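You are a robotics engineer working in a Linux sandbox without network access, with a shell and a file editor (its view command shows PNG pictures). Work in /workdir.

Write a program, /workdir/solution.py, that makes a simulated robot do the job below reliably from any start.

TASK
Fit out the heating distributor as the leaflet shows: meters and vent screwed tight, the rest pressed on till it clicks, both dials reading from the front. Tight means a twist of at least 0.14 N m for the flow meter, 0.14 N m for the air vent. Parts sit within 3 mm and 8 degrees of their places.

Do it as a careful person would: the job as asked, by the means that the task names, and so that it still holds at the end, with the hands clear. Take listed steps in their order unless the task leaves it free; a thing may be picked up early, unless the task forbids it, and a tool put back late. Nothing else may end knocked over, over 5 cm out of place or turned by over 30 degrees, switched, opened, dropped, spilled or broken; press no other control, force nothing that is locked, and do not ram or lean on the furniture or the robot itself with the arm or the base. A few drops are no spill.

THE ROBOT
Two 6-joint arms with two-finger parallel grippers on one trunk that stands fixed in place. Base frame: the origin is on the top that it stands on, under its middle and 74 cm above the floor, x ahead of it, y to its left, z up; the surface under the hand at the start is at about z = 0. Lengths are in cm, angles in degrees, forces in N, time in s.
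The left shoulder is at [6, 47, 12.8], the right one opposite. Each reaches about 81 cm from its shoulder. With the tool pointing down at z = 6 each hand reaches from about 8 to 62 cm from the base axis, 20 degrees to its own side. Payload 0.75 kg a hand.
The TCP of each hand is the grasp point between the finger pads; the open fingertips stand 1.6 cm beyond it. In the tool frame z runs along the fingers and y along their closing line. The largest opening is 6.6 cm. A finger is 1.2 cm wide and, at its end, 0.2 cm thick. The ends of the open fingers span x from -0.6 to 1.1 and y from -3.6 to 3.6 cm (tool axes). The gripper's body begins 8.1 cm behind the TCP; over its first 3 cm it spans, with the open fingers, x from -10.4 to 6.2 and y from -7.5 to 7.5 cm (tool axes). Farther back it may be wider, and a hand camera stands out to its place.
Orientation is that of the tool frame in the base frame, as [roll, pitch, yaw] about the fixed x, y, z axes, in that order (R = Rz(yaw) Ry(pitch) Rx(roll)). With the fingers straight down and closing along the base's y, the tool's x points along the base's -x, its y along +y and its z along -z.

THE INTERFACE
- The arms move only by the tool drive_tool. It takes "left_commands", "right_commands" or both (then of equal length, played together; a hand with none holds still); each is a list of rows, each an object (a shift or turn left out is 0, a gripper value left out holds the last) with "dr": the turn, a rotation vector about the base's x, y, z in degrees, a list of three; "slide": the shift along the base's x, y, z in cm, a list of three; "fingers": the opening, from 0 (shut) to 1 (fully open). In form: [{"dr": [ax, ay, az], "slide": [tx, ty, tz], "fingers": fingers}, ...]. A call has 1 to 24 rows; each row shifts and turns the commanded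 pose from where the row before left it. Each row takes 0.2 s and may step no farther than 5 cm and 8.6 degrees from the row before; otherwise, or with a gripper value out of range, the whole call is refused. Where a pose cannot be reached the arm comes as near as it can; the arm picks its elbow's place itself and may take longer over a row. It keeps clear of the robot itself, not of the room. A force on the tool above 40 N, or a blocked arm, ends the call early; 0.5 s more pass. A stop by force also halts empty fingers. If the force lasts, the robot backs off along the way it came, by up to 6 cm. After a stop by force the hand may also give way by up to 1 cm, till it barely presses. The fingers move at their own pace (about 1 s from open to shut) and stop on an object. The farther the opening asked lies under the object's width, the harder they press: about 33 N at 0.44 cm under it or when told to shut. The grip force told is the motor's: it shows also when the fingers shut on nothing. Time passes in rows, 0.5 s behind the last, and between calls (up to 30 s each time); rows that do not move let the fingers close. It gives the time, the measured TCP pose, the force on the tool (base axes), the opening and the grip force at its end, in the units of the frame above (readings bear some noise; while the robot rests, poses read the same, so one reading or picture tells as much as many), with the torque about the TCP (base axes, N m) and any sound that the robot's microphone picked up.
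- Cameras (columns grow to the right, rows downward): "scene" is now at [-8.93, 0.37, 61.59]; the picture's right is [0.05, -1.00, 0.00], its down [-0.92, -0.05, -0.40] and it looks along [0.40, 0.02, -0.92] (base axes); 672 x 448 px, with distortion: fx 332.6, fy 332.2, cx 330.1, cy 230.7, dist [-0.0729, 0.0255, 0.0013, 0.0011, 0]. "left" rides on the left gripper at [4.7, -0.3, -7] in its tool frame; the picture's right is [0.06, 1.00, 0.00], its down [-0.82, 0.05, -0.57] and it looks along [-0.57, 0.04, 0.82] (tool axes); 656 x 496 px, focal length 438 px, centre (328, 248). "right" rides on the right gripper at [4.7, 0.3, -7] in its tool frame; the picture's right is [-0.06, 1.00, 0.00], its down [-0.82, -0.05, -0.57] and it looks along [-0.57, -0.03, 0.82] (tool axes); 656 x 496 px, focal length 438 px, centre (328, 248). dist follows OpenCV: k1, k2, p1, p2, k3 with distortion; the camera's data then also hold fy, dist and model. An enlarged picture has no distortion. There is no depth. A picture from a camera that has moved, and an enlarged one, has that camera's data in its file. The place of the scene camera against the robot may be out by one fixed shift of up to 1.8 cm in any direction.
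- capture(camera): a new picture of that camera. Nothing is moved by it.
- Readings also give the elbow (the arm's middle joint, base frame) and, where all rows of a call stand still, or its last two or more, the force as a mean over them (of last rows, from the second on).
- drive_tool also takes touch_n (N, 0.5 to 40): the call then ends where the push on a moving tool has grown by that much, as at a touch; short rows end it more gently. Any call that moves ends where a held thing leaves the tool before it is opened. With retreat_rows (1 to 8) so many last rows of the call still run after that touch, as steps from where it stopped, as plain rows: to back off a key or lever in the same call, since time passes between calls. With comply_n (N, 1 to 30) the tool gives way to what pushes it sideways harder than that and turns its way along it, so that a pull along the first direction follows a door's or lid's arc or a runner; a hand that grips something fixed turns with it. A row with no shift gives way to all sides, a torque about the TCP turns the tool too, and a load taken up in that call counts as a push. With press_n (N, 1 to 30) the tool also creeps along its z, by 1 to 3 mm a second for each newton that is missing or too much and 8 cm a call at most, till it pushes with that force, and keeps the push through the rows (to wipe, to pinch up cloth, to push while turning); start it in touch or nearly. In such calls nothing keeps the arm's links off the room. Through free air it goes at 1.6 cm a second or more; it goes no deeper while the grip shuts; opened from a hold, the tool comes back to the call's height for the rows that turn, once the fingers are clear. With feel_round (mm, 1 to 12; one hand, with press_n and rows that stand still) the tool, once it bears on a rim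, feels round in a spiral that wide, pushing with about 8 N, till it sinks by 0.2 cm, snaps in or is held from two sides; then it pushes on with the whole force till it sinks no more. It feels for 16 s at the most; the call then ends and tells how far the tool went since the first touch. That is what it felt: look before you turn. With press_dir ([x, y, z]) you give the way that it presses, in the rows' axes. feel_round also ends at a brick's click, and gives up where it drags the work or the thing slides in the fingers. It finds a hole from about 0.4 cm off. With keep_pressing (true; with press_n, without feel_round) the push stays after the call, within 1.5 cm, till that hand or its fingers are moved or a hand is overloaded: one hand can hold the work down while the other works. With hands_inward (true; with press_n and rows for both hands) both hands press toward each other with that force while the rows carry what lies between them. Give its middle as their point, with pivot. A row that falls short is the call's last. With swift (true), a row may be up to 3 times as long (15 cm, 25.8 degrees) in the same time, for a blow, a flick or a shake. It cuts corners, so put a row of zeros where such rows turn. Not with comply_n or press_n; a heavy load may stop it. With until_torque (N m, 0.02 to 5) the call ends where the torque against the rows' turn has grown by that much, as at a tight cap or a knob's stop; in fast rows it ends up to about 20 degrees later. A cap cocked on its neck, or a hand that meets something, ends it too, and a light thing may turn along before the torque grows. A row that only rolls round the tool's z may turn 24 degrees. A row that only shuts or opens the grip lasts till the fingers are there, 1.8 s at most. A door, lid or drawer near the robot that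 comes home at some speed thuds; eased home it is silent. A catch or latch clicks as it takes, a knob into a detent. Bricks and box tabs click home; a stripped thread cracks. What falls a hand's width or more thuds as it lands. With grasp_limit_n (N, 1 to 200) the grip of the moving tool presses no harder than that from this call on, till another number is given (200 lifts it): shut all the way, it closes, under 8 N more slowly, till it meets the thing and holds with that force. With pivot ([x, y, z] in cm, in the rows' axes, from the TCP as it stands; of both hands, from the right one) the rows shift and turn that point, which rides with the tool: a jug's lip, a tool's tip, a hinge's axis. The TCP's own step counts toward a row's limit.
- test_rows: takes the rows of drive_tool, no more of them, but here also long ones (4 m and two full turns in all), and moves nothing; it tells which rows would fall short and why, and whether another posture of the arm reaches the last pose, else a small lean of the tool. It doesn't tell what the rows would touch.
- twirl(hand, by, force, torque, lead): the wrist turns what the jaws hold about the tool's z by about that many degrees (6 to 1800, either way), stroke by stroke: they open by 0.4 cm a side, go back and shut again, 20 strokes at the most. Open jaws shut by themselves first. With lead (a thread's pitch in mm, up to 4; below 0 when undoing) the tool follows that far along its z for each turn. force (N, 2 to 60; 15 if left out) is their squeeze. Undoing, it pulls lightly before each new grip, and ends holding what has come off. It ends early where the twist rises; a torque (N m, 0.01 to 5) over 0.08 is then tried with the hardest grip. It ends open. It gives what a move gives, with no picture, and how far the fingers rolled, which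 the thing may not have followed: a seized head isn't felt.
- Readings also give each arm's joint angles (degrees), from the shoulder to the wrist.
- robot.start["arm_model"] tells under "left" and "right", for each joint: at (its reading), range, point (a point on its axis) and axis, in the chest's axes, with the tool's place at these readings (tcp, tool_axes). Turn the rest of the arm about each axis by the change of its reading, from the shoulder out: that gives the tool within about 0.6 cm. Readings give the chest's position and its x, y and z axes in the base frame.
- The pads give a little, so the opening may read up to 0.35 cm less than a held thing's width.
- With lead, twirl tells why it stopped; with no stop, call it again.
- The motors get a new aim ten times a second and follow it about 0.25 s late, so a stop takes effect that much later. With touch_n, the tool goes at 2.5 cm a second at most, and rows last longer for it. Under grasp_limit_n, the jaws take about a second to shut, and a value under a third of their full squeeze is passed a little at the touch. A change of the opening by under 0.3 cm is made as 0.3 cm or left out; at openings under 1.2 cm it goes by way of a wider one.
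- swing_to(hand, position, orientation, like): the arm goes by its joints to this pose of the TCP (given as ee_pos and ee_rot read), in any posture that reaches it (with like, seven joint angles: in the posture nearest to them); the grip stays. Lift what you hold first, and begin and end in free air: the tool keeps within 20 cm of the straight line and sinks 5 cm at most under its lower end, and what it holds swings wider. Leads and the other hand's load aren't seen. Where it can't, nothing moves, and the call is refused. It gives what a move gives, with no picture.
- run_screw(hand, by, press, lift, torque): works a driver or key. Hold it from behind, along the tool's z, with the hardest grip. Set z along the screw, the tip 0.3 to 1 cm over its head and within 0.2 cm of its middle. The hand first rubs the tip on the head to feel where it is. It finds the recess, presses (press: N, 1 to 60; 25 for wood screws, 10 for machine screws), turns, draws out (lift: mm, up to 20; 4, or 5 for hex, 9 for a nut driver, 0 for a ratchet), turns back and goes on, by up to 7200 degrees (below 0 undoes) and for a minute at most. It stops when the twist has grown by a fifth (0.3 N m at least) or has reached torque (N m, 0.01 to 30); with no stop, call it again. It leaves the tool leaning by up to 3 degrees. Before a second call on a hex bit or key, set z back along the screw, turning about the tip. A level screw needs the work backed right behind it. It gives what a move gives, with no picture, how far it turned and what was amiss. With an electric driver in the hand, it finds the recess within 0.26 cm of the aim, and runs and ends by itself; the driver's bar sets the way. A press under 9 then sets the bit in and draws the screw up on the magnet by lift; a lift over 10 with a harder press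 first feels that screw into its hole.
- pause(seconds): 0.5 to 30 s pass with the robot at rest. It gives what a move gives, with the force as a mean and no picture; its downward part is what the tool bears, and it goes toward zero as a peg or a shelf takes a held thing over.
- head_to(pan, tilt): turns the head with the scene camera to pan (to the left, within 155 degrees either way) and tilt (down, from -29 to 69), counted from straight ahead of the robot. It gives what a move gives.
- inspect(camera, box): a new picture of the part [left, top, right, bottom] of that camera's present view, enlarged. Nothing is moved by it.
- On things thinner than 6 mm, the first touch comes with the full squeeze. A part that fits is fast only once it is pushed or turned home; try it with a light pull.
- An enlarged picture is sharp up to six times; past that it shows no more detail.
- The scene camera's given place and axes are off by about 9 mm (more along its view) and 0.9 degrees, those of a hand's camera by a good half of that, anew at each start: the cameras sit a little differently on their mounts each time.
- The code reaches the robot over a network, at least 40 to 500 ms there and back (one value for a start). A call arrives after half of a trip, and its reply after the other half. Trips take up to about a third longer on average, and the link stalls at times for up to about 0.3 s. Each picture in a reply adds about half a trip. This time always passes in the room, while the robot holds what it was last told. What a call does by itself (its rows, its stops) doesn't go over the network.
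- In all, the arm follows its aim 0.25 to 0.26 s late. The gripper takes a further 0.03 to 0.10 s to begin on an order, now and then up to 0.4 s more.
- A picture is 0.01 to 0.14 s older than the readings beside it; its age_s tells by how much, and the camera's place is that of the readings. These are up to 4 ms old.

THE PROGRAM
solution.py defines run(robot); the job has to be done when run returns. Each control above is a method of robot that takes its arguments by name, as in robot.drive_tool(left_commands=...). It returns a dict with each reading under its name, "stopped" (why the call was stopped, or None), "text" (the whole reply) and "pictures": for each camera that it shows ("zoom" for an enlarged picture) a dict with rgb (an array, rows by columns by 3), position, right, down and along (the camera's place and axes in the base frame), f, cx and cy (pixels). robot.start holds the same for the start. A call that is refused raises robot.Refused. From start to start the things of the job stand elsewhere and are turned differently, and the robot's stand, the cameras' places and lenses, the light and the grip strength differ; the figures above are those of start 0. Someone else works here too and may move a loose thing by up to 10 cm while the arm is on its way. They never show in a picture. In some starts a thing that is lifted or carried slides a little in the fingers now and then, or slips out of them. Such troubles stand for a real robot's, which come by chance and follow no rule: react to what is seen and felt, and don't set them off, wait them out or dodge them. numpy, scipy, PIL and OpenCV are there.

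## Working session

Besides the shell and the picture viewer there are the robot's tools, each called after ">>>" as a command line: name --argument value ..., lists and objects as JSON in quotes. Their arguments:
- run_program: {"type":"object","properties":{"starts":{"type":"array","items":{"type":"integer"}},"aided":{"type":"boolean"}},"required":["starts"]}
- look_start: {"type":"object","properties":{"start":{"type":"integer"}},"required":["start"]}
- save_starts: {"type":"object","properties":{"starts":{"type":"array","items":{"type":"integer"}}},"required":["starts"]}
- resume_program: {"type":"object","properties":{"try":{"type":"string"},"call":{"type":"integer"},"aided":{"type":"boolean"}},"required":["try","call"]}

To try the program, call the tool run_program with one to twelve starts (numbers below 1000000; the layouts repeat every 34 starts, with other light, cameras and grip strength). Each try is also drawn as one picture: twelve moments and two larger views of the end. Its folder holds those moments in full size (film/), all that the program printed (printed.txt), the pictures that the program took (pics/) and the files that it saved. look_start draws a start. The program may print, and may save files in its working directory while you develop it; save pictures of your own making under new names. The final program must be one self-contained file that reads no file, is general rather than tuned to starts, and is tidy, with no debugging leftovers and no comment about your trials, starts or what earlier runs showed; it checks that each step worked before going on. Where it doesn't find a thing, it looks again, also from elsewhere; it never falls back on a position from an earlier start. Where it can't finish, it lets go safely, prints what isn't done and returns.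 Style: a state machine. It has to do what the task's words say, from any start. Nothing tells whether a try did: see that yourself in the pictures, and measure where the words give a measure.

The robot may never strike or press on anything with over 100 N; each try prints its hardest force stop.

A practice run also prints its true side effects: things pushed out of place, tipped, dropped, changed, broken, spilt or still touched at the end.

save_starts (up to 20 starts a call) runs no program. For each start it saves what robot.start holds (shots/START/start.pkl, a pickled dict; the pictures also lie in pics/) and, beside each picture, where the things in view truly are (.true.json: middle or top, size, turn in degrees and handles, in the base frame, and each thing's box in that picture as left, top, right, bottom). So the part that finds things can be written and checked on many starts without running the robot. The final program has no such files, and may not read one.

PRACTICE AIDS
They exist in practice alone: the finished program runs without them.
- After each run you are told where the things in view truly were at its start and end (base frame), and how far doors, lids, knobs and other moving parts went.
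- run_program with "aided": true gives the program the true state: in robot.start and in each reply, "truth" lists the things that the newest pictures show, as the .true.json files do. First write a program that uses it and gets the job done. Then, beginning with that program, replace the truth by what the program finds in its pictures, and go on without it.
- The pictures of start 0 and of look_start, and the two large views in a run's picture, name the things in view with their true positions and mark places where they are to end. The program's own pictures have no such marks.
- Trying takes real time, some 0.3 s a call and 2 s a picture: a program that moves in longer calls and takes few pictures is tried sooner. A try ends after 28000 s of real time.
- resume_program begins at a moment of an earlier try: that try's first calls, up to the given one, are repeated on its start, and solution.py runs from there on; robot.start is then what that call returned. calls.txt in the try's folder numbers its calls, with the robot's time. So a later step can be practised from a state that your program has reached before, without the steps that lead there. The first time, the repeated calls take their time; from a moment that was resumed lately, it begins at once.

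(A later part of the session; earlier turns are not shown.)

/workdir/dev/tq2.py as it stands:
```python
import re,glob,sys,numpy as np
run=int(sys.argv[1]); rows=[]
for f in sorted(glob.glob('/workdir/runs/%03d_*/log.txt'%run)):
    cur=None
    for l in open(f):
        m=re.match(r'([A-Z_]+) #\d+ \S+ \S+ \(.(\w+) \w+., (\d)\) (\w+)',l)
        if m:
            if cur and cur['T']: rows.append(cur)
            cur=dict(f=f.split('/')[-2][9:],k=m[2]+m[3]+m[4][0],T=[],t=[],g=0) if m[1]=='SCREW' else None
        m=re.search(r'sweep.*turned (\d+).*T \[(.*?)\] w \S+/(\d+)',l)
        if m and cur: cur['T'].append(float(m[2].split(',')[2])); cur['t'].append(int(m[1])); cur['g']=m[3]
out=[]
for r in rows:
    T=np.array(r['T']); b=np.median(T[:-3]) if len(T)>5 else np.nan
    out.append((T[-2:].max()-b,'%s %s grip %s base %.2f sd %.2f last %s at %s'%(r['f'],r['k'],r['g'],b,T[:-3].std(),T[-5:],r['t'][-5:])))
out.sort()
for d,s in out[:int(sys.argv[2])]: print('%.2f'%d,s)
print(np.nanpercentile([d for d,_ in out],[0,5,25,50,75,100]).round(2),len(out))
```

```bash
cd /workdir && W=170 ./L 30 151 285 320 | cut -c1-170; python3 dev/tq2.py 30 8 2>&1 | tail -30 | cut -c1-200
```

```text
 hold #286 True sup 0.66 agr 0.94 shr 1.00 n9 moved [0.01 -0.01 0.01] turn 0.5 grip [0.23 0.02 1.] w 2.27 TRUE [0.02 0.09 -0.08] tilt 1 yaw 29.0 z [11.0, 17.8]
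PERCH #286 t575 cpu65 ('flow meter', 0) left sb0.6 at [34.58 1.91 14.48] tilt 2 cost 5.5 left slant 54 open 3.4 elbow 72
 settle 1 [0.03 -0.02 -0.22]
 hold #289 True sup 0.63 agr 0.95 shr 1.00 n9 moved [-0. -0. 0.] turn 0.0 grip [0.22 0.01 1.] w 2.27 TRUE [0.02 0.03 -0.08] tilt 1 yaw 28.0 z [9.5, 16.4]
 settle 2 [-0.01 -0.04 0.01]
 down #292 [0.02 -0.06 0.33] rel [0.08 0.02 0.91] [-0.42 0.] F [3.2, -0.1, 8.4] T [0.29, 0.16, -0.32] w 2.27/27
 down #293 [0.01 -0.02 0.26] rel [0.03 -0.01 0.46] [-0.18 0.27] F [3.1, 1.1, 11.2] T [0.0, 0.31, -0.07] w 2.27/27
 D 0.60 548 [0.05 -0.02 0. -0.04 -0.04 0.02]
 hold #294 True sup 0.69 agr 0.95 shr 0.94 n1 moved [-0.03 0.01 0.02] turn 1.0 grip [0.2 0.02 1.02] w 2.27 TRUE [0.05 0.12 -0.03] tilt 0 yaw 29.0 z [8.3, 15.1]
 spot #297 True sup 0.62 agr 0.87 shr 0.95 n1 moved [0.05 0.1 0.02] 1 tilt 2 seat [0.04 -0.07 0.49] TRUE [0.04 -0.01 0.01] tilt 0 yaw 29.0 z [8.3, 15.1]
CHOOSE #297 t590 cpu68 ('flow meter', 0) left sb0.6
TURN #297 t590 cpu68 ('flow meter', 0) left sb0.6
SCREW #297 t590 cpu68 ('flow meter', 0) left sb0.6
 D none
 spot #300 True sup 0.63 agr 0.73 shr 1.00 n1 moved [0.04 -0.1 0.45] 3 tilt 1 seat [-0.01 0.08 0.94] TRUE [-0.01 0.09 -0.43] tilt 0 yaw 29.0 z [8.3, 15.1]
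MISHAP #303 screw something is in the fingers' way
RECOVER #303 t603 cpu68 ('flow meter', 0) left sb1.6
CHOOSE #305 t605 cpu68 ('flow meter', 0) left sb1.6
TURN #305 t605 cpu68 ('flow meter', 0) left sb1.6
SCREW #305 t605 cpu68 ('flow meter', 0) left sb1.6
 D 0.68 463 [0.14 -0.03 0.1 -0.05 -0.08 0.52]
 spot #307 True sup 0.58 agr 0.79 shr 1.00 n7 moved [-0.07 -0.07 -0.28] 0 tilt 1 seat [0.06 -0.01 0.66] TRUE [0.02 0.2 -0.26] tilt 0 yaw 32.0 z [8.3, 15.1]
 settle 2 [-0.07 0.02 -0.08]
 shut #312 tool moved [-0.08 -0.05 -0.07] F [-3.7, 2.8, 0.0] T [-0.26, -0.04, -0.03] w 2.27/27
 sweep 190>110 turned 0 off [0.02 -0.06 0.11] F [-6.9, 9.6, 0.4] T [0.08, 0.05, 0.06] w 2.27/27
 sweep 110>30 turned 80 off [-0.03 -0.09 0.09] F [0.4, -0.6, 0.4] T [-0.07, 0.27, 0.04] w 2.27/27
 sweep 30>-50 turned 160 off [-0.06 -0.04 0.07] F [3.9, -7.4, -3.6] T [-0.28, -0.18, 0.01] w 2.27/27
 sweep -50>-130 turned 240 off [-0.05 -0.01 0.07] F [10.0, -15.2, 7.4] T [0.24, 0.27, 0.05] w 2.27/28
 settle 0 [0.04 0. 0.03]
0.20 143 air0r grip 24 base 0.11 sd 0.03 last [0.07 0.13 0.15 0.25 0.31] at [1000, 1030, 1040, 1070, 1080]
0.22 140 flow2l grip 24 base 0.08 sd 0.03 last [0.07 0.1  0.09 0.3  0.28] at [960, 990, 1020, 1050, 1080]
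0.22 116 air0r grip 24 base 0.06 sd 0.07 last [0.26 0.23 0.19 0.28 0.26] at [1080, 1110, 1130, 1160, 1190]
0.23 150 air0r grip 25 base 0.05 sd 0.02 last [0.05 0.05 0.07 0.28 0.24] at [960, 990, 1020, 1050, 1080]
0.23 116 flow0l grip 26 base 0.06 sd 0.03 last [-0.01  0.07  0.14  0.29  0.26] at [960, 990, 1020, 1050, 1080]
0.24 118 flow0l grip 27 base 0.06 sd 0.03 last [0.06 0.09 0.04 0.3  0.29] at [960, 990, 1020, 1050, 1080]
0.24 142 flow2r grip 26 base 0.06 sd 0.03 last [0.1  0.08 0.07 0.27 0.3 ] at [960, 990, 1020, 1050, 1080]
0.24 136 air0r grip 26 base 0.07 sd 0.03 last [0.03 0.1  0.08 0.29 0.31] at [960, 990, 1020, 1050, 1080]
[0.2  0.23 0.25 0.3  0.34 0.44] 60
```

```bash
cd /workdir && cat src/a_geometry.py; sed -n 75,210p src/b_models.py
```

```text
"""Fits out the heating distributor: flow meters, air vent, lock collars, adaptor rings, actuator heads and dials.

The distributor, the bench and the parts are found by fitting their shapes to the edges and colours in the
pictures; the same fits calibrate the cameras and the arms. Each part is picked up, brought into its seat (by way
of the table where one hand or one grasp won't do), and screwed tight or pressed till it clicks. The state
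machine is the class Job, at the end of the file.
"""

import functools
import itertools
from collections import Counter, namedtuple
from contextlib import suppress
from dataclasses import dataclass

import cv2
import numpy as np
from scipy.spatial import ConvexHull
from scipy.spatial.transform import Rotation

cv2.setNumThreads(1)

# ------------------------------------------------------------------ geometry
# Lengths are in cm and angles in degrees. A pose is a 4 x 4 matrix; a twist is a shift
# and a turn (a rotation vector) about the pose's own origin.

X, Y, Z = np.eye(3)


def length(v):
    return np.linalg.norm(v, axis=-1)


def unit(v):
    v = np.asarray(v, float)
    return v / np.maximum(length(v), 1e-12)[..., None]


def angle(a, b):
    return np.degrees(np.arccos(np.clip(np.sum(unit(a) * unit(b), -1), -1, 1)))


def bearing(v):
    return np.degrees(np.arctan2(v[..., 1], v[..., 0]))


def wrap(degrees):
    return (degrees + 180) % 360 - 180


def turn(vector):
    return cv2.Rodrigues(np.radians(np.asarray(vector, float)))[0]


def turn_of(matrix):
    return Rotation.from_matrix(matrix).as_rotvec(degrees=True)


def turn_between(a, b):
    """The shortest turn that takes direction a to direction b."""
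    axis = np.cross(a, b)
    if length(axis) < 1e-9:
        axis = np.cross(a, X if abs(a[0]) < 0.9 else Y)
    return turn(unit(axis) * angle(a, b))


def about(axis, degrees):
    """Poses turned about axis 0, 1 or 2, for one angle or an array of them."""
    a = np.radians(degrees)
    i, j = (axis + 1) % 3, (axis + 2) % 3
    result = np.zeros(np.shape(a) + (4, 4))
    result[..., 3, 3] = result[..., axis, axis] = 1
    result[..., i, i] = result[..., j, j] = np.cos(a)
    result[..., j, i] = np.sin(a)
    result[..., i, j] = -result[..., j, i]
    return result


def pose(position=(0, 0, 0), axes=np.eye(3)):
    result = np.eye(4)
    result[:3, :3], result[:3, 3] = axes, position
    return result


def along_axis(position, axis):
    return pose(position, turn_between(Z, unit(axis)))


def inverse(frame):
    return pose(-frame[:3, :3].T @ frame[:3, 3], frame[:3, :3].T)


def place(frame, points):
    return np.asarray(points, float) @ frame[:3, :3].T + frame[:3, 3]


def place_all(frames, points):
    """The points as each of many poses places them."""
    return points @ np.swapaxes(frames[..., :3, :3], -1, -2) + frames[..., None, :3, 3]


def shifted(frame, shift):
    result = frame.copy()
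    result[..., :3, 3] += shift
    return result


def nudged(frame, twist):
    return pose(frame[:3, 3] + twist[:3], turn(twist[3:]) @ frame[:3, :3])


def twist_to(frame, goal):
    return np.r_[goal[:3, 3] - frame[:3, 3], turn_of(goal[:3, :3] @ frame[:3, :3].T)]


def lever(offset):
    """Turns a twist about the origin into the same twist about a point at this offset."""
    return np.block([[np.eye(3), np.radians(np.cross(np.eye(3), offset)).T], [np.zeros((3, 3)), np.eye(3)]])


def certainty(spread, axes=np.eye(3), pivot=(0, 0, 0)):
    """The information matrix of a twist with these standard deviations along the axes at the pivot."""
    to_pivot = np.kron(np.eye(2), axes.T) @ lever(pivot)
    return to_pivot.T @ np.diag(1 / np.square(spread)) @ to_pivot


def ramp(value, zero, one):
    return np.clip((value - zero) / (one - zero), 0, 1)


def grid(xs, ys):
    return np.stack(np.meshgrid(xs, ys, indexing="ij"), -1)


def line(a, b, spacing):
    return np.linspace(a, b, max(2, int(np.ceil(np.linalg.norm(np.subtract(a, b)) / spacing)) + 1))


# -------------------------------------------------------------------- solids

class Lathe:
    """A solid of turned pieces, each (origin, axis, profile).

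    A profile lists (radius, height, paint) corners; the paint is that of the band to the
    next corner. Pieces that are only round by approximation come under `rough`: they
    hide and block, but give no edges.
    """

    def __init__(self, pieces, rough=(), spacing=0.2):
        bands, paints, points, tangents, limbs = [], [], [], [], []
        for index, (origin, axis, profile) in enumerate([*pieces, *rough]):
            frame, sharp = along_axis(origin, axis), index < len(pieces)
            for (r0, h0, paint), (r1, h1, _) in zip(profile, profile[1:]):
                bands.append([*origin, *frame[:3, 2], r0, h0, r1, h1 + 1e-3 * (h0 == h1)])
                paints.append(paint)
                limbs.append(round(abs(h1 - h0) / spacing) * sharp)
            for radius, height in dict.fromkeys(c[:2] for c in profile if c[0] > 0 and sharp):
                spokes = about(2, np.linspace(0, 360, 6 + int(6 * radius / spacing), endpoint=False))
                points.append(place(frame, spokes[:, :3, 0] * radius + Z * height))
                tangents.append(spokes[:, :3, 1] @ frame[:3, :3].T)
        self.bands, self.paints = np.array(bands), np.array(paints)
        self.rim_points, self.rim_tangents = np.vstack(points), np.vstack(tangents)
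        self.limb_band = np.repeat(np.arange(len(bands)), limbs)
        self.limb_share = np.concatenate([(np.arange(n) + 0.5) / max(n, 1) for n in limbs])
        ends = np.vstack([self.bands[:, :3] + self.bands[:, 3:6] * self.bands[:, [k]] for k in (7, 9)])
        self.middle = (ends.min(0) + ends.max(0)) / 2
        self.size = np.hypot(length(ends - self.middle), np.r_[self.bands[:, 6], self.bands[:, 8]]).max()

    def edges(self, eye):
        """Points and directions of the rims and of the outlines as seen from the eye."""
        band = self.bands[self.limb_band]
        origin, axis, (r0, h0, r1, h1) = band[:, :3], band[:, 3:6], band[:, 6:].T
        height = np.sum((eye - origin) * axis, 1)
        out = eye - origin - height[:, None] * axis
        slope, rise = (r1 - r0) / (h1 - h0), self.limb_share * (h1 - h0)
        cos = (r0 + slope * (height - h0)) / np.maximum(length(out), 1e-6)
        sin, keep = np.sqrt(1 - np.minimum(cos ** 2, 1)), np.abs(cos) < 0.99
        points, tangents = [self.rim_points], [self.rim_tangents]
        for side in (1, -1):
            spoke = cos[:, None] * unit(out) + side * sin[:, None] * np.cross(axis, unit(out))
            centre = origin + axis * (h0 + rise)[:, None]
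            points.append((centre + spoke * (r0 + slope * rise)[:, None])[keep])
            tangents.append(unit(axis + spoke * slope[:, None])[keep])
        return np.vstack(points), np.vstack(tangents)

    def meet(self, eye, rays):
        """How far each unit ray from the eye goes till it meets each band."""
        origin, axis, (r0, h0, r1, h1) = self.bands[:, :3], self.bands[:, 3:6], self.bands[:, 6:].T
        offset, slope = eye - origin, (r1 - r0) / (h1 - h0)
        height = np.sum(offset * axis, 1)
        radius = r0 + slope * (height - h0)
        climb = rays @ axis.T
        a = 1 - climb ** 2 * (1 + slope ** 2)
        b = rays @ offset.T - climb * (height + slope * radius)
        square = b * b - a * (np.sum(offset ** 2, 1) - height ** 2 - radius ** 2)
        ray, band = np.nonzero((square > 0) & (a != 0))
        a, b, root = a[ray, band], b[ray, band], np.sqrt(square[ray, band])
        found = np.full(len(ray), np.inf)
        for t in ((-b - root) / a, (-b + root) / a):
            share = (height[band] + t * climb[ray, band] - h0[band]) / (h1 - h0)[band]
            found = np.where((share >= 0) & (share <= 1) & (t > 0) & (t < found), t, found)
        result = np.full(climb.shape, np.inf)
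        result[ray, band] = found
        return result

    def depth(self, eye, rays):
        return self.meet(eye, rays).min(1)

    @functools.cache
    def skin(self, spacing):
        """Points all over the surface."""
        points = []
        for band in self.bands:
            spokes = about(2, np.linspace(0, 360, 6 + int(6.3 * max(band[6::2]) / spacing)))[:, :3, 0]
            circles = [spokes * radius + Z * height for radius, height in line(band[6:8], band[8:], spacing)]
            points.append(place(along_axis(band[:3], band[3:6]), np.vstack(circles)))
        return np.vstack(points)


class Block:
    """A convex solid, given by its corners."""

    def __init__(self, corners):
        self.corners = np.array(corners, float)
        self.planes = np.unique(ConvexHull(self.corners).equations.round(6), axis=0)
        self.middle = (self.corners.min(0) + self.corners.max(0)) / 2
        self.size = length(self.corners - self.middle).max()

    def depth(self, eye, rays):
        closing = rays @ self.planes[:, :3].T
        t = -(self.planes[:, :3] @ eye + self.planes[:, 3]) / np.where(closing == 0, 1e-12, closing)
        enter, leave = np.where(closing < 0, t, 0).max(1), np.where(closing >= 0, t, np.inf).min(1)
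        return np.where(enter < leave, enter, np.inf)


def lattice(corners, counts):
    """Points on the faces of a block whose eight corners come in the order of a box's."""
    shares = [np.linspace((1, 0), (0, 1), count) for count in counts]
    points = np.einsum("ai,bj,ck,ijkx->abcx", *shares, np.reshape(corners, (2, 2, 2, 3)))
    points[1:-1, 1:-1, 1:-1] = np.nan
    return points[np.isfinite(points[..., 0])]


def box(xs, ys, zs):
    return Block(list(itertools.product(xs, ys, zs)))


class Wire:
    """Straight edges, each given by its two ends, and the blocks that hide some of them."""

    def __init__(self, segments, spacing, blocks=()):
        runs = [line(a, b, spacing) for a, b in segments]
        self.points = np.vstack(runs)
        self.tangents = np.vstack([np.tile(unit(run[-1] - run[0]), (len(run), 1)) for run in runs])
        self.blocks = blocks
        self.middle = self.points.mean(0)
        self.size = length(self.points - self.middle).max()

    def edges(self, eye):
        return self.points, self.tangents

    def depth(self, eye, rays):
        return np.min([np.full(len(rays), np.inf), *(block.depth(eye, rays) for block in self.blocks)], 0)


def framework(blocks, spacing):
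    """Boxes as one solid with edges."""
    return Wire([(a, b) for block in blocks for a, b in itertools.combinations(block.corners, 2)
                 if np.sum(a != b) == 1], spacing, blocks)


Body = namedtuple("Body", "solid pose")


def first_hit(bodies, eye, rays):
    """How far each unit ray from the eye goes till it meets one of the bodies."""
    nearest = np.full(len(rays), np.inf)
    for solid, frame in bodies:
        middle = place(frame, solid.middle) - eye
        near = np.flatnonzero(middle @ middle - np.maximum(rays @ middle, 0) ** 2 < solid.size ** 2)
        if len(near):
            depth = solid.depth(place(inverse(frame), eye), rays[near] @ frame[:3, :3])
            nearest[near] = np.minimum(nearest[near], depth)
    return nearest


RACK_X, RAIL_Y, RAIL_TOP = 9.47, 42.68, 1.9
BENCH = framework([box((-14.8, 14.8), (-43.05, 43.05), (0, BOARD_TOP)),
                   box((-14.8, 14.8), (42.3, 43.05), (BOARD_TOP, RAIL_TOP)),
                   box((-14.8, 14.8), (-43.05, -42.3), (BOARD_TOP, RAIL_TOP)),
                   box((7.78, 11.16), (19.73, 40.55), (BOARD_TOP, 2.65)),
                   box((7.78, 11.16), (-39.53, -21.0), (BOARD_TOP, 3.48))], 0.5)
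BENCH_MARKS = [((x, y, RAIL_TOP), "orange", 1) for x in np.linspace(-14.4, 14.4, 17) for y in (RAIL_Y, -RAIL_Y)]
TABLE_LOW, TABLE_HIGH = np.array([-42, -60]), np.array([40, 60])

# The leaflet leans back on a wedge behind the board. Its frame lies where its face would meet the table.
SLOPE, LEAFLET_HALF = np.tan(np.radians(30)), 21.05
LEAFLET = Block([(x, side * LEAFLET_HALF, z) for side in (1, -1)
                 for x, z in ((0.3, 0), (0.3, 0.5), (26.2 * SLOPE, 26.2), (17, 26.2), (17, 0))])
LEAFLET_STEPS = [box((z * SLOPE + 0.1, 17), (-LEAFLET_HALF, LEAFLET_HALF), (0, z + 0.4)) for z in np.arange(0, 26, 0.4)]
LEAFLET_CORNERS = [(z * SLOPE, side * LEAFLET_HALF, z) for side, z in ((1, 16), (1, 0.5), (-1, 0.5), (-1, 16))]
LEAFLET_EDGES = Wire(zip(LEAFLET_CORNERS, LEAFLET_CORNERS[1:]), 0.4)
LEAFLET_MARKS = [mark for white, inset in ((1, 0.5), (-1, -0.5)) for mark in
                 [((0.3 + inset, y, 0.5), "white", white) for y in range(-20, 21, 4)]
                 + [((z * SLOPE, side * (LEAFLET_HALF - inset), z), "white", 2 * white)
                    for z in (3, 8) for side in (1, -1)]]


Grip = namedtuple("Grip", "height depth offset floor")
# The pads take a part's axis at `height`, their tips reaching `depth` past that point,
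# which lies at `offset` along the tool's x. No fingertip comes lower on the part than `floor`.


@dataclass(eq=False)
class Kind:
    """A kind of part. Its frame has z along its axis and the origin at its lower end when fitted."""
    name: str
    profile: list
    grip: Grip
    seats: list             # its origin when home, in the distributor's frame
    entry: float            # how far over home it must be to clear its seat,
    mouth: float            # to begin its close fit,
    perch: float            # and at most, when it rests in its seat before it is driven home
    paint: str              # the paint that gives it away, and the least area of it that shows
    area: float
    tilts: tuple            # how it may come to rest, the usual ways first
    holes: tuple = ()       # its origin when it stands in a rack, in the bench's frame
    tread: tuple = ()       # the radius and the height at which fingertips can press on it
    spares: tuple = ()      # heights and depths of poorer grips, for where the usual one has no room
    neck: float = 0.0       # the radius of a slimmer length that it can be held by

    def __post_init__(self):
        self.solid = Lathe([((0, 0, 0), Z, self.profile)], spacing=0.12)
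        self.radius, self.height = np.array([corner[:2] for corner in self.profile]).max(0)


def dial_kind(colour, y):
    profile = (painted("grey", (0, 0), (0.4, 0)) + painted(colour, (0.4, 2.0), (2.0, 2.0), (2.0, 3.25))
               + painted("white", (1.72, 3.38), (0, 3.38)))
    return Kind(colour + " dial", profile, Grip(2.6, 0.6, 0.15, 1.0), [(SOCKET_X, y, SOCKET_TOP - 2.0)],
                entry=2.0, mouth=2.0, perch=0.9, paint=colour, area=0.8,
                tilts=((0, 51, 180), (15, 32, 70, 90, 110, 160)), holes=[(RACK_X, y, 1.48) for y in (-30.3, -23.4)],
                spares=((2.6, 0.35),))


HOOP_TILTS = (0,), (15, 30, 45, 60, 88)
STEM = painted("brass", (0, 0), (0.46, 0), (0.61, 0.15))
METER = Kind("flow meter",
             STEM + painted("black", (0.61, 1.22), (1.17, 1.22), (1.17, 3.27), (1.02, 3.43))
             + painted("clear", (0.69, 3.43), (0.69, 6.6), (0.5, 6.8), (0, 6.8)),
             Grip(2.45, 0.6, 0.15, 1.5), [(x, BAR_Y, PORT_TOP - 1.22) for x in CIRCUIT_X],
             entry=1.22, mouth=1.22, perch=0.75, paint="black", area=1.5,
             tilts=((0, 92), (75, 108)), holes=[(RACK_X, 21.73 + 5.6 * k, 1.42) for k in range(4)],
             spares=((2.45, 0.35), (1.7, 0.4), (4.5, 0.4), (6.0, 0.4)), neck=0.69)
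VENT = Kind("air vent",
            STEM + painted("brass", (0.61, 1.22), (1.38, 1.22), (1.38, 5.0), (1.18, 5.2))
            + painted("black", (0.5, 5.2), (0.5, 5.9), (0, 5.9)),
            Grip(3.3, 0.8, 0.15, 1.5), [(VENT_X, BAR_Y, PORT_TOP - 1.22)],
            entry=1.22, mouth=1.22, perch=0.75, paint="brass", area=2.0,
            tilts=((0, 90), (75, 105)), holes=[(RACK_X, -37.17, 2.24)], spares=((3.3, 0.4), (1.9, 0.4), (4.4, 0.4)))
COLLAR = Kind("lock collar",
              painted("red", (1.25, 0), (1.7, 0), (1.7, 1.23), (1.35, 1.27), (1.25, 1.16), (1.25, 0)),
              Grip(0.7, 0.38, 0.25, 0.32), [(x, BAR_Y, PORT_TOP) for x in CIRCUIT_X],
              entry=5.7, mouth=2.15, perch=0.6, paint="red", area=0.9, tilts=HOOP_TILTS, tread=(1.4, 1.27))
RING = Kind("adaptor ring",
            painted("grey", (1.04, 0), (1.61, 0), (1.61, 0.88), (1.49, 1.01), (1.16, 1.01), (1.04, 0.88), (1.04, 0)),
            Grip(0.6, 0.34, 0.25, 0.26), [(x, -BAR_Y, VALVE_SHOULDER) for x in CIRCUIT_X],
            entry=1.75, mouth=1.2, perch=0.5, paint="grey", area=0.9, tilts=HOOP_TILTS, tread=(1.22, 1.01))
ACTUATOR = Kind("actuator head",
                painted("shaded", (0, 1.72), (1.09, 1.72), (1.09, 0.88), (1.66, 0.88), (1.66, 0.16))
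                + painted("white", (2.0, 0)) + painted("shaded", (2.0, 4.5), (1.7, 4.8))
                + painted("blue", (0.9, 4.8), (0.9, 5.03), (0, 5.03)),
                Grip(2.6, 0.9, 0.2, 1.0), [(x, -BAR_Y, VALVE_SHOULDER + 0.16) for x in CIRCUIT_X],
                entry=1.6, mouth=0.88, perch=0.45, paint="white", area=3.5, tilts=((0, 90, 180), (18, 72, 108, 162)),
                tread=(1.25, 4.8), spares=((2.6, 0.45), (1.0, 0.45), (4.0, 0.45)))
RED_DIAL, BLUE_DIAL = dial_kind("red", BAR_Y), dial_kind("blue", -BAR_Y)
DIALS, THREADED, HOOPS = (RED_DIAL, BLUE_DIAL), (METER, VENT), (COLLAR, RING)
TURNED = THREADED + DIALS
RESTS_ON = {COLLAR: METER, ACTUATOR: RING}
NEEDLE = 150       # the bearing, on an upright dial, of the number that its needle points to
KINDS = (METER, VENT, COLLAR, RING, ACTUATOR, RED_DIAL, BLUE_DIAL)      # in the leaflet's order


# ------------------------------------------------------------------- terrain

class Terrain:
    """A map of how high things stand."""

    CELL, CORNER, SHAPE = 0.2, np.array([-24, -72]), np.array([520, 720])

    def __init__(self, bodies):
        self.heights = np.zeros(self.SHAPE, np.float32)
        blocks = [place(frame, solid.corners) for solid, frame in bodies if isinstance(solid, Block)]
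        for corners in sorted(blocks, key=lambda corners: corners[:, 2].max()):
            outline = cv2.convexHull(((corners[:, :2] - self.CORNER) / self.CELL - 0.5).astype(np.float32))
            cv2.fillConvexPoly(self.heights, np.round(outline[..., ::-1] * 16).astype(np.int32),
                               corners[:, 2].max(), shift=4)
        for solid, frame in bodies:
            if isinstance(solid, Lathe):
                points = place(frame, solid.skin(0.14))
                np.maximum.at(self.heights.ravel(), self.cells(points), points[:, 2].astype(np.float32))
        self.layers = {0: self.heights}

    def cells(self, points):
        i, j = (np.clip(((points[..., k] - self.CORNER[k]) / self.CELL).astype(int), 0, self.SHAPE[k] - 1)
                for k in (0, 1))
        return i * self.SHAPE[1] + j

    def height(self, points, margin=0.0):
        """The greatest height within a margin round each point; with a margin below 0, the least."""
        steps = round(margin / self.CELL)
        if steps not in self.layers:
            disc = cv2.getStructuringElement(cv2.MORPH_ELLIPSE, (2 * abs(steps) + 1,) * 2)
            self.layers[steps] = (cv2.dilate if steps > 0 else cv2.erode)(self.heights, disc)
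        return self.layers[steps].ravel()[self.cells(points)]

    def headroom(self, points, margin=0.0):
        return (points[..., 2] - self.height(points, margin)).min(-1)
```

```bash
cd /workdir && cat src/c_vision.py src/e_arm.py; cat mk.sh; cat dev/t_plan.py | head -60
```

```text
# ------------------------------------------------------------------ pictures

Fit = namedtuple("Fit", "pose support count information")


def redrawn(picture, focal, centre, size):
    """A picture as a lens without distortion would have taken it."""
    lens = np.array([[picture["f"], 0, picture["cx"] - 0.5],
                     [0, picture.get("fy", picture["f"]), picture["cy"] - 0.5], [0, 0, 1]])
    ideal = np.array([[focal, 0, centre[0]], [0, focal, centre[1]], [0, 0, 1]])
    maps = cv2.initUndistortRectifyMap(lens, np.array(picture.get("dist", [0] * 5), float), None, ideal,
                                       tuple(size), cv2.CV_32FC1)
    return cv2.remap(picture["rgb"], *maps, cv2.INTER_CUBIC)


def mosaic(whole, tiles, zoom=2.7):
    """One sharp picture from a plain one and enlargements of it, matched in exposure."""
    focal = whole["f"] * zoom
    corners = np.array([(np.array(corner) - (tile["cx"], tile["cy"])) * focal / tile["f"]
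                        for tile in tiles for corner in ((0, 0), tile["rgb"].shape[1::-1])])
    centre, size = -corners.min(0), np.ptp(corners, axis=0).astype(int)
    rough = redrawn(whole, focal, centre, size)
    sharp = rough.astype(np.float32)
    for tile in tiles:
        part = redrawn(tile, focal, centre, size)
        inside = cv2.erode(part.any(2).astype(np.uint8), np.ones((5, 5))) > 0
        a, b = rough[inside][::7].astype(float), part[inside][::7].astype(float)
        fair = (np.minimum(a, b).min(1) > 20) & (np.maximum(a, b).max(1) < 250)
        sharp[inside] = part[inside] * np.median(a[fair] / b[fair], 0)
    return {"rgb": sharp, "f": focal, "cx": centre[0] + 0.5, "cy": centre[1] + 0.5}


def grain_of(tone):
    """The direction across the edges at each pixel, as a vector of up to unit length at twice the angle."""
    gx, gy = cv2.Sobel(tone, -1, 1, 0) / 8, cv2.Sobel(tone, -1, 0, 1) / 8
    grain = np.dstack([np.sum(gx * gx - gy * gy, 2), np.sum(2 * gx * gy, 2)])
    return grain / (length(grain)[..., None] + 0.06 ** 2)


class View:
    """A picture and the true pose of its camera."""

    def __init__(self, picture, camera, source=None):
        self.rgb, self.camera = picture["rgb"], camera
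        self.source = source    # the camera's name and what the robot told of its place
        self.riders = []        # bodies that block the view, in the camera's frame
        self.focal = picture["f"]
        self.centre = np.array([picture["cx"], picture["cy"]], float) - 0.5
        if np.any(picture.get("dist", 0)):
            self.rgb = redrawn(picture, self.focal, self.centre, self.rgb.shape[1::-1])
        self.size = np.array(self.rgb.shape[1::-1])
        self.colours = cv2.GaussianBlur(self.rgb.astype(np.float32), (0, 0), 0.7)
        self.tone = np.log(self.colours + 25)
        self.gain = np.ones(3, np.float32)

    @property
    def eye(self):
        return self.camera[:3, 3]

    @property
    def blockers(self):
        return [Body(solid, self.camera @ frame) for solid, frame in self.riders]

    def pixels(self, points):
        local = place(inverse(self.camera), points)
        return local[..., :2] / np.maximum(local[..., 2:], 1e-3) * self.focal + self.centre

    def rays(self, pixels):
        flat = (np.asarray(pixels, float) - self.centre) / self.focal
        return unit(np.concatenate([flat, np.ones_like(flat[..., :1])], -1)) @ self.camera[:3, :3].T

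    def at_height(self, pixels, height):
        rays = self.rays(pixels)
        return self.eye + rays * ((height - self.eye[2]) / np.minimum(rays[..., 2], -1e-3))[..., None]

    def scale(self, point):
        """Pixels per cm at a point."""
        return self.focal / max((point - self.eye) @ self.camera[:3, 2], 1.0)

    def shows(self, points, others=(), border=4):
        pixels, span = self.pixels(points), length(points - self.eye)
        seen = np.all((pixels > border) & (pixels < self.size - 1 - border), 1)
        rays = unit(points[seen] - self.eye)
        seen[seen] = first_hit([*self.blockers, *others], self.eye, rays) > span[seen] - 0.25
        return seen

    def sample(self, points):
        """The colours at an array of points, in rows and columns."""
        return cv2.remap(self.colours, self.pixels(points).astype(np.float32), None, cv2.INTER_LINEAR) / self.gain

    def bare(self, points, others):
        """Whether the lines of sight through these points are in the picture and meet none of the bodies."""
        flat = points.reshape(-1, 3)
        pixels = self.pixels(flat)
        seen = np.all((pixels > 2) & (pixels < self.size - 3), 1)
        seen[seen] = np.isinf(first_hit([*self.blockers, *others], self.eye, unit(flat[seen] - self.eye)))
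        return seen.reshape(points.shape[:-1])

    def across(self, point, reach, spacing):
        """A square grid of points round this one, facing the camera, and the grid's axes."""
        axes = turn_between(self.camera[:3, 2], unit(point - self.eye)) @ self.camera[:3, :3]
        steps = np.arange(-round(reach / spacing), round(reach / spacing) + 1) * spacing
        return point + grid(steps, steps) @ axes[:, :2].T, axes

    def open_edges(self, solid, frame, others):
        """The edge samples of a solid that nothing hides, in the solid's own frame."""
        eye = place(inverse(frame), self.eye)
        points, tangents = solid.edges(eye)
        seen = self.shows(place(frame, points), others)
        points, tangents = points[seen], tangents[seen]
        seen = solid.depth(eye, unit(points - eye)) > length(points - eye) - 0.25
        return points[seen], tangents[seen]

    def outline(self, frame, points, tangents):
        """Pixels and normals of edge samples, and how a twist moves them along the normals."""
        world = place(frame, points)
        pixels = self.pixels(world)
        run = unit(self.pixels(place(frame, points + 1e-3 * tangents)) - pixels)
        normals = np.c_[-run[:, 1], run[:, 0]]
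        depth = (world - self.eye) @ self.camera[:3, 2]
        slope = np.c_[normals * self.focal, -np.sum(normals * (pixels - self.centre), 1)]
        slope = slope @ self.camera[:3, :3].T / depth[:, None]
        return pixels, normals, np.c_[slope, np.radians(np.cross(world - frame[:3, 3], slope))]

    def steps_across(self, pixels, normals, reach):
        """Offsets and weights of the colour steps along each normal."""
        offsets = np.arange(-reach - 2, reach + 3)
        side, strip = np.c_[normals[:, 1], -normals[:, 0]], 0
        for k in (-1.5, 0, 1.5):
            grid = (pixels + k * side)[:, None] + offsets[None, :, None] * normals[:, None]
            strip = strip + cv2.remap(self.tone, grid.astype(np.float32), None, cv2.INTER_LINEAR,
                                      borderMode=cv2.BORDER_REPLICATE)
        step = length(strip[:, 2:] - strip[:, :-2]) / 6
        a, b, c = step[:, :-2], step[:, 1:-1], step[:, 2:]
        peak = (b >= a) & (b > c)
        fine = np.where(peak, 0.5 * (a - c) / np.minimum(a - 2 * b + c, -1e-9), 0)
        return offsets[2:-2] + fine, np.where(peak, b ** 2 / (b ** 2 + 0.05 ** 2), 0)

    def refine(self, solid, expected, prior, others=(), start=None, widths=(3, 2, 1.4, 1, 1)):
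        """Draws the solid's edges onto the picture's, held to the expected pose by the prior."""
        frame = expected if start is None else start
        for stage, width in enumerate(widths):
            if stage in (0, len(widths) - 2):
                points, tangents = self.open_edges(solid, frame, others)
                if len(points) < 15:
                    return Fit(frame, 0.0, 0, np.zeros((6, 6)))
            pixels, normals, motion = self.outline(frame, points, tangents)
            offsets, weights = self.steps_across(pixels, normals, int(2.5 * width + 2))
            astray, twist = twist_to(expected, frame), np.zeros(6)
            for _ in range(5):
                pull = weights * np.exp(-0.5 * ((offsets - (motion @ twist)[:, None]) / width) ** 2)
                total = pull.sum(1)
                weighted = motion.T * (total / (total + 0.3) / (6 * width ** 2))
                information = weighted @ motion
                aims = np.sum(pull * offsets, 1) / (total + 1e-9)
                twist = np.linalg.solve(information + prior, weighted @ aims - prior @ astray)
            frame = nudged(frame, twist)
        return Fit(frame, np.minimum(total, 1).mean(), len(points), information)

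    def guesses(self, solid, frame, others, reach, spins=(0,), zooms=(1,)):
        """Poses near this one whose edges best match the picture's edge directions."""
        points, tangents = self.open_edges(solid, frame, others)
        if len(points) < 15:
            return []
        grain = cv2.GaussianBlur(grain_of(cv2.pyrDown(self.tone)), (0, 0), 1.0)
        reach, rim = int(reach / 2) + 1, 30
        grain = np.pad(grain.astype(np.float32), [(reach + rim,) * 2] * 2 + [(0, 0)])
        middle = place(frame, points).mean(0)
        ray, found = middle - self.eye, []
        for spin, zoom in itertools.product(spins, zooms):
            trial = pose(self.eye + ray * zoom, turn(unit(ray) * spin)) @ shifted(frame, -middle)
            pixels, normals, _ = self.outline(trial, points, tangents)
            cells = np.clip(np.round(pixels / 2).astype(int) + rim, 0, self.size // 2 + 2 * rim - 1)
            low, high = cells.min(0), cells.max(0) + 1
            stamp = np.zeros((*(high - low)[::-1], 2), np.float32)
            np.add.at(stamp, tuple((cells - low).T[::-1]),
                      np.c_[normals[:, 0] ** 2 - normals[:, 1] ** 2, 2 * normals[:, 0] * normals[:, 1]])
            window = grain[low[1]:high[1] + 2 * reach, low[0]:high[0] + 2 * reach]
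            _, best, _, where = cv2.minMaxLoc(cv2.matchTemplate(window, stamp, cv2.TM_CCORR))
            aim = self.rays(self.pixels(middle) + 2.0 * (np.array(where) - reach))
            found.append((best, pose(self.eye, turn_between(unit(ray), aim)) @ shifted(trial, -self.eye)))
        return [guess for _, guess in sorted(found, key=lambda pair: -pair[0])[:3]]

    def locate(self, solid, expected, prior, others=(), start=None):
        """Fits a solid, searching as widely as the prior leaves open."""
        points, tangents = self.open_edges(solid, expected, others)
        if len(points) < 15:
            return Fit(expected, 0.0, 0, np.zeros((6, 6)))
        motion, spread = self.outline(expected, points, tangents)[2], np.linalg.inv(prior)
        reach = 2 * np.sqrt(np.percentile(np.sum(motion @ spread * motion, 1), 80))
        starts, wide = [expected if start is None else start], reach > 40 and start is None
        if reach > 6 and start is None:
            starts += self.guesses(solid, expected, others, min(reach, 120),
                                   (-6, -4, -2, 0, 2, 4, 6) if wide else (0,), (0.96, 1, 1.04) if wide else (1,))
        if wide:
            starts += [self.refine(solid, expected, prior, others, start, (12, 8, 5)).pose for start in starts]
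        fits = [self.refine(solid, expected, prior, others, start) for start in starts]
        return max(fits, key=lambda fit: fit.support * min(1, fit.count / len(points)))


# ------------------------------------------------------------------- the arm

STIFFNESS = np.radians([43, 265, 227, 10.4, 37, 10.4]) * 100    # N cm per degree of each joint
HAND_WEIGHT = 6.5
ROW_SHIFT, ROW_TURN, CALL_ROWS = 4.0, 8.3, 24
MOST_DRIFT = np.repeat([1.5, 3.0], 3)   # the largest twist that one move's error is believed to be


class Mishap(Exception):
    """A step didn't go as it should."""


class Missed(Mishap):
    """The fingers shut on something else than the part, or on nothing."""


class Overload(Mishap):
    """The robot stopped a move because of the force on the tool."""


def joint_loads(hand, joints, force, point):
    """The torque in N cm that each joint needs for the tool to put a force on a point."""
    slopes = jacobian(hand, joints)
    return np.degrees(slopes[:3].T @ force) + slopes[3:].T @ np.cross(point - tool_at(hand, joints)[:3, 3], force)


def lag(hand, joints, ways):
    """By how much the command leads each joint when that last moved this way (-1 to 1)."""
    elbow, wrist, tool = links(hand, joints)
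    out, hand_middle = about(2, joints[0])[:3, 0], wrist[:3, 3] * 0.55 + tool[:3, 3] * 0.45
    masses = ((0.8, SHOULDER[hand] * 0.3 + elbow[:3, 3] * 0.7), (0.75, (elbow + wrist)[:3, 3] / 2), (0.7, hand_middle))
    load = sum(0.0981 * mass * (centre - SHOULDER[hand]) @ out for mass, centre in masses)
    sag = wrist[:3, :2].T @ np.cross(hand_middle - wrist[:3, 3], HAND_WEIGHT * Z) / STIFFNESS[3:5]
    middle = np.array([0, -0.17 * load, -0.43, *sag, 0])
    return middle + ways * np.array([0.13, 0.52 + 0.097 * load, 0.42, 0.15, 0.21, 0.14])


class Arm:
    """Moves one arm in true joint angles, allowing for its offsets, sag and friction."""

    def __init__(self, robot, hand, calibration):
        self.robot, self.hand, self.calibration = robot, hand, calibration
        self.clicks = 0     # things heard to snap on, less things heard to pop off
        self.adrift = False     # whether the robot has changed the commanded pose since the last free move
        self.note(robot.start)
        self.command = tool_at(hand, self.read + lag(hand, self.read, np.zeros(6)))

    def note(self, reply):
        self.read = joints_for(self.hand, read_pose(reply, self.hand))
        self.opening, self.torque = reply[self.hand + "_width"], np.array(reply[self.hand + "_torque"])
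        self.listen(reply)

    def listen(self, reply):
        heard = str(reply.get("heard"))
        self.clicks += heard.count("snap") - heard.count("pop")

    @property
    def clicked(self):
        return self.clicks > 0

    @property
    def joints(self):
        return self.read + self.calibration.offsets(self.hand)

    @property
    def tool(self):
        return tool_at(self.hand, self.joints)

    def drive(self, commands, opening=None, then=(), **options):
        """Leads the command through these poses; `then` are further rows."""
        commands = list(commands)
        while commands:
            rows, command = [], self.command
            while commands and len(rows) < CALL_ROWS - len(then):
                twist = twist_to(command, commands[0])
                count = int(max(length(twist[:3]) / ROW_SHIFT, length(twist[3:]) / ROW_TURN)) + 1
                rows.append({"slide": (twist[:3] / count).tolist(), "dr": (twist[3:] / count).tolist()})
                command = commands.pop(0) if count == 1 else nudged(command, twist / count)
            if opening is not None:
                rows[0]["fingers"] = min(opening / FULL_OPENING, 1.0)
            rows += [] if commands else then
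            reply = self.robot.drive_tool(**{self.hand + "_commands": rows}, **options)
            self.note(reply)
            reset = reply["stopped"] or "commanded pose is now" in reply["text"]
            self.command = tool_at(self.hand, self.read) if reset else command
            self.adrift |= bool(reset)
            if reply["stopped"]:
                raise (Overload if "force" in reply["stopped"] else Mishap)(reply["stopped"])

    def follow(self, path, opening=None, pace=1.0, free=True):
        """Runs through true joint angles. In `free` air it learns from where the arm comes to rest."""
        path = np.vstack([self.joints, path]) - self.calibration.offsets(self.hand)
        while len(path) > 2 and np.abs(path[-1] - path[-2]).max() < 0.01:
            path = path[:-1]
        commands = []
        for a, b in zip(path, path[1:]):
            ways = np.clip((b - a) / 0.08, -1, 1)
            trail = tool_at(self.hand, np.linspace(a, b, 5))
            twists = np.array([twist_to(p, q) for p, q in zip(trail, trail[1:])])
            count = max(length(twists[:, :3]).sum() / ROW_SHIFT, length(twists[:, 3:]).sum() / ROW_TURN) / pace
            stops = np.linspace(a, b, int(1.1 * count) + 2)[1:]
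            commands += [tool_at(self.hand, stop + lag(self.hand, stop, ways)) for stop in stops]
        self.drive(commands, opening)
        if free:
            gain = 1.0 if self.adrift else np.interp(np.ptp(path, axis=0).max(), (2, 12), (0.4, 0.8))
            aim = np.where(np.abs(path[-1] - path[-2]) > 0.12, path[-1], self.read)
            error = twist_to(tool_at(self.hand, aim), tool_at(self.hand, self.read))
            self.command, self.adrift = nudged(self.command, gain * np.clip(error, -MOST_DRIFT, MOST_DRIFT)), False

    def glide(self, *goals, **options):
        """Moves the tool along straight lines through true poses."""
        legs = zip((self.tool, *goals), goals)
        self.follow([joints for start, goal in legs for joints in straight(self.hand, start, goal)], **options)

    def miss(self, goal, upright=1.0):
        """How far the tool is from a pose, a degree counting as a millimetre and height by a factor."""
        twist = twist_to(self.tool, within_reach(self.hand, goal))
        return max(length(twist[:3] * [1, 1, upright]), length(twist[3:]) / 10)

    def settle(self, goal, tolerance, tries=3, upright=1.0):
        for _ in range(tries):
            if self.miss(goal, upright) > tolerance:
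                self.glide(goal)

    def push(self, goal, force, point):
        """Holds the tool at a pose while it puts a force on a point, winding the joints up to match."""
        joints = joints_for(self.hand, goal) - self.calibration.offsets(self.hand)
        wind = joint_loads(self.hand, joints, force, point) / STIFFNESS
        self.drive([tool_at(self.hand, joints + wind + lag(self.hand, joints, np.clip(wind / 0.2, -1, 1)))])

    def fingers(self, opening, **options):
        """Opens or shuts the hand, with the arm slack where it stands."""
        slack = tool_at(self.hand, self.read + lag(self.hand, self.read, np.zeros(6)))
        self.drive([slack], then=[{"fingers": min(opening / FULL_OPENING, 1.0)}], **options)

    def look(self):
        reply = self.robot.capture(camera=self.hand)
        self.listen(reply)
        return self.calibration.view(reply["pictures"][self.hand], self.hand, self.read, self.opening)


#!/bin/bash
cd /workdir; cat src/*.py "$@" > solution.py; python3 -m py_compile solution.py
from ds import *
class FA:
    def __init__(s,h): s.hand=h; s.joints=joints_for(h,PARKED[h])
def world_of(s):
    d,cal,v,hv=quick(s); W=World(cal); W.learn_sites(v); W.find_leaflet(v); W.survey(v); return W
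def lean_of(frame,tool): return LEANS[nearest_lean(inverse(frame)@tool)]
if __name__=='__main__':
  for s in [int(a) for a in sys.argv[1:]] or STARTS:
    W=world_of(s); arms={h:FA(h) for h in HANDS}; out=[]; t0=time.time(); n=0
    for kind in KINDS:
        supply=SHOULDER["left" if sum(p.pose[1,3] for p in W.loose(kind))>0 else "right"]
        for i in sorted(range(len(kind.seats)),key=lambda i:-length(W.seat(kind,i)[:3,3]-supply)):
            txt=kind.name.split()[-1][:3]+':'
            for step in range(5):
                if not W.loose(kind): txt+='none'; break
                P=Plan(W,kind,i,True); n+=1; st,part=min([(P.best_pick(p,arms),p) for p in W.loose(kind)],key=lambda c:min(c[0].cost,99)-W.urgency(c[1])+W.mismatch(c[1],i))
                if np.isinf(st.cost): txt+='INF(%s tilt %d)'%(W.middle_of(part)[:2].round(),angle(part.pose[:3,2],Z)); W.parts.remove(part); break
                g=squared_up(inverse(W.grasp_frame(part))@st.tool); d,seat=P.best_drop(part,arms[st.hand],g)
                txt+='%s%d[%d/%d]'%(st.hand[0].upper(),round(st.cost),angle(st.tool[:3,2],-Z),angle(d.tool[:3,2],-Z) if d.tool is not None else -1)
                if np.isinf(d.cost): txt+='NODROP'; W.parts.remove(part); break
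                if seat:
                    W.parts.remove(part); h=min(HANDS,key=lambda h:P.driving[h].min()); l=LEANS[P.driving[h].argmin()]
                    txt+='!' if P.finishing[st.hand][nearest_lean(g)]<P.regrasp else h[0]+('%d'%l if l else '')
                    if kind in TURNED: txt+='(%d)'%np.ptp(P.best_stroke(None)[2])
                    break
                part.pose=tidied(kind,d.tool@inverse(g)); txt+='>' if part.pose[2,2]>0.9 else '~'
            W.parts.append(Part(kind,pose(kind.seats[i]),seat=i,home=True)); out.append(txt)
    print(s,'%.0fs/%d'%(time.time()-t0,n),' '.join(out))
```

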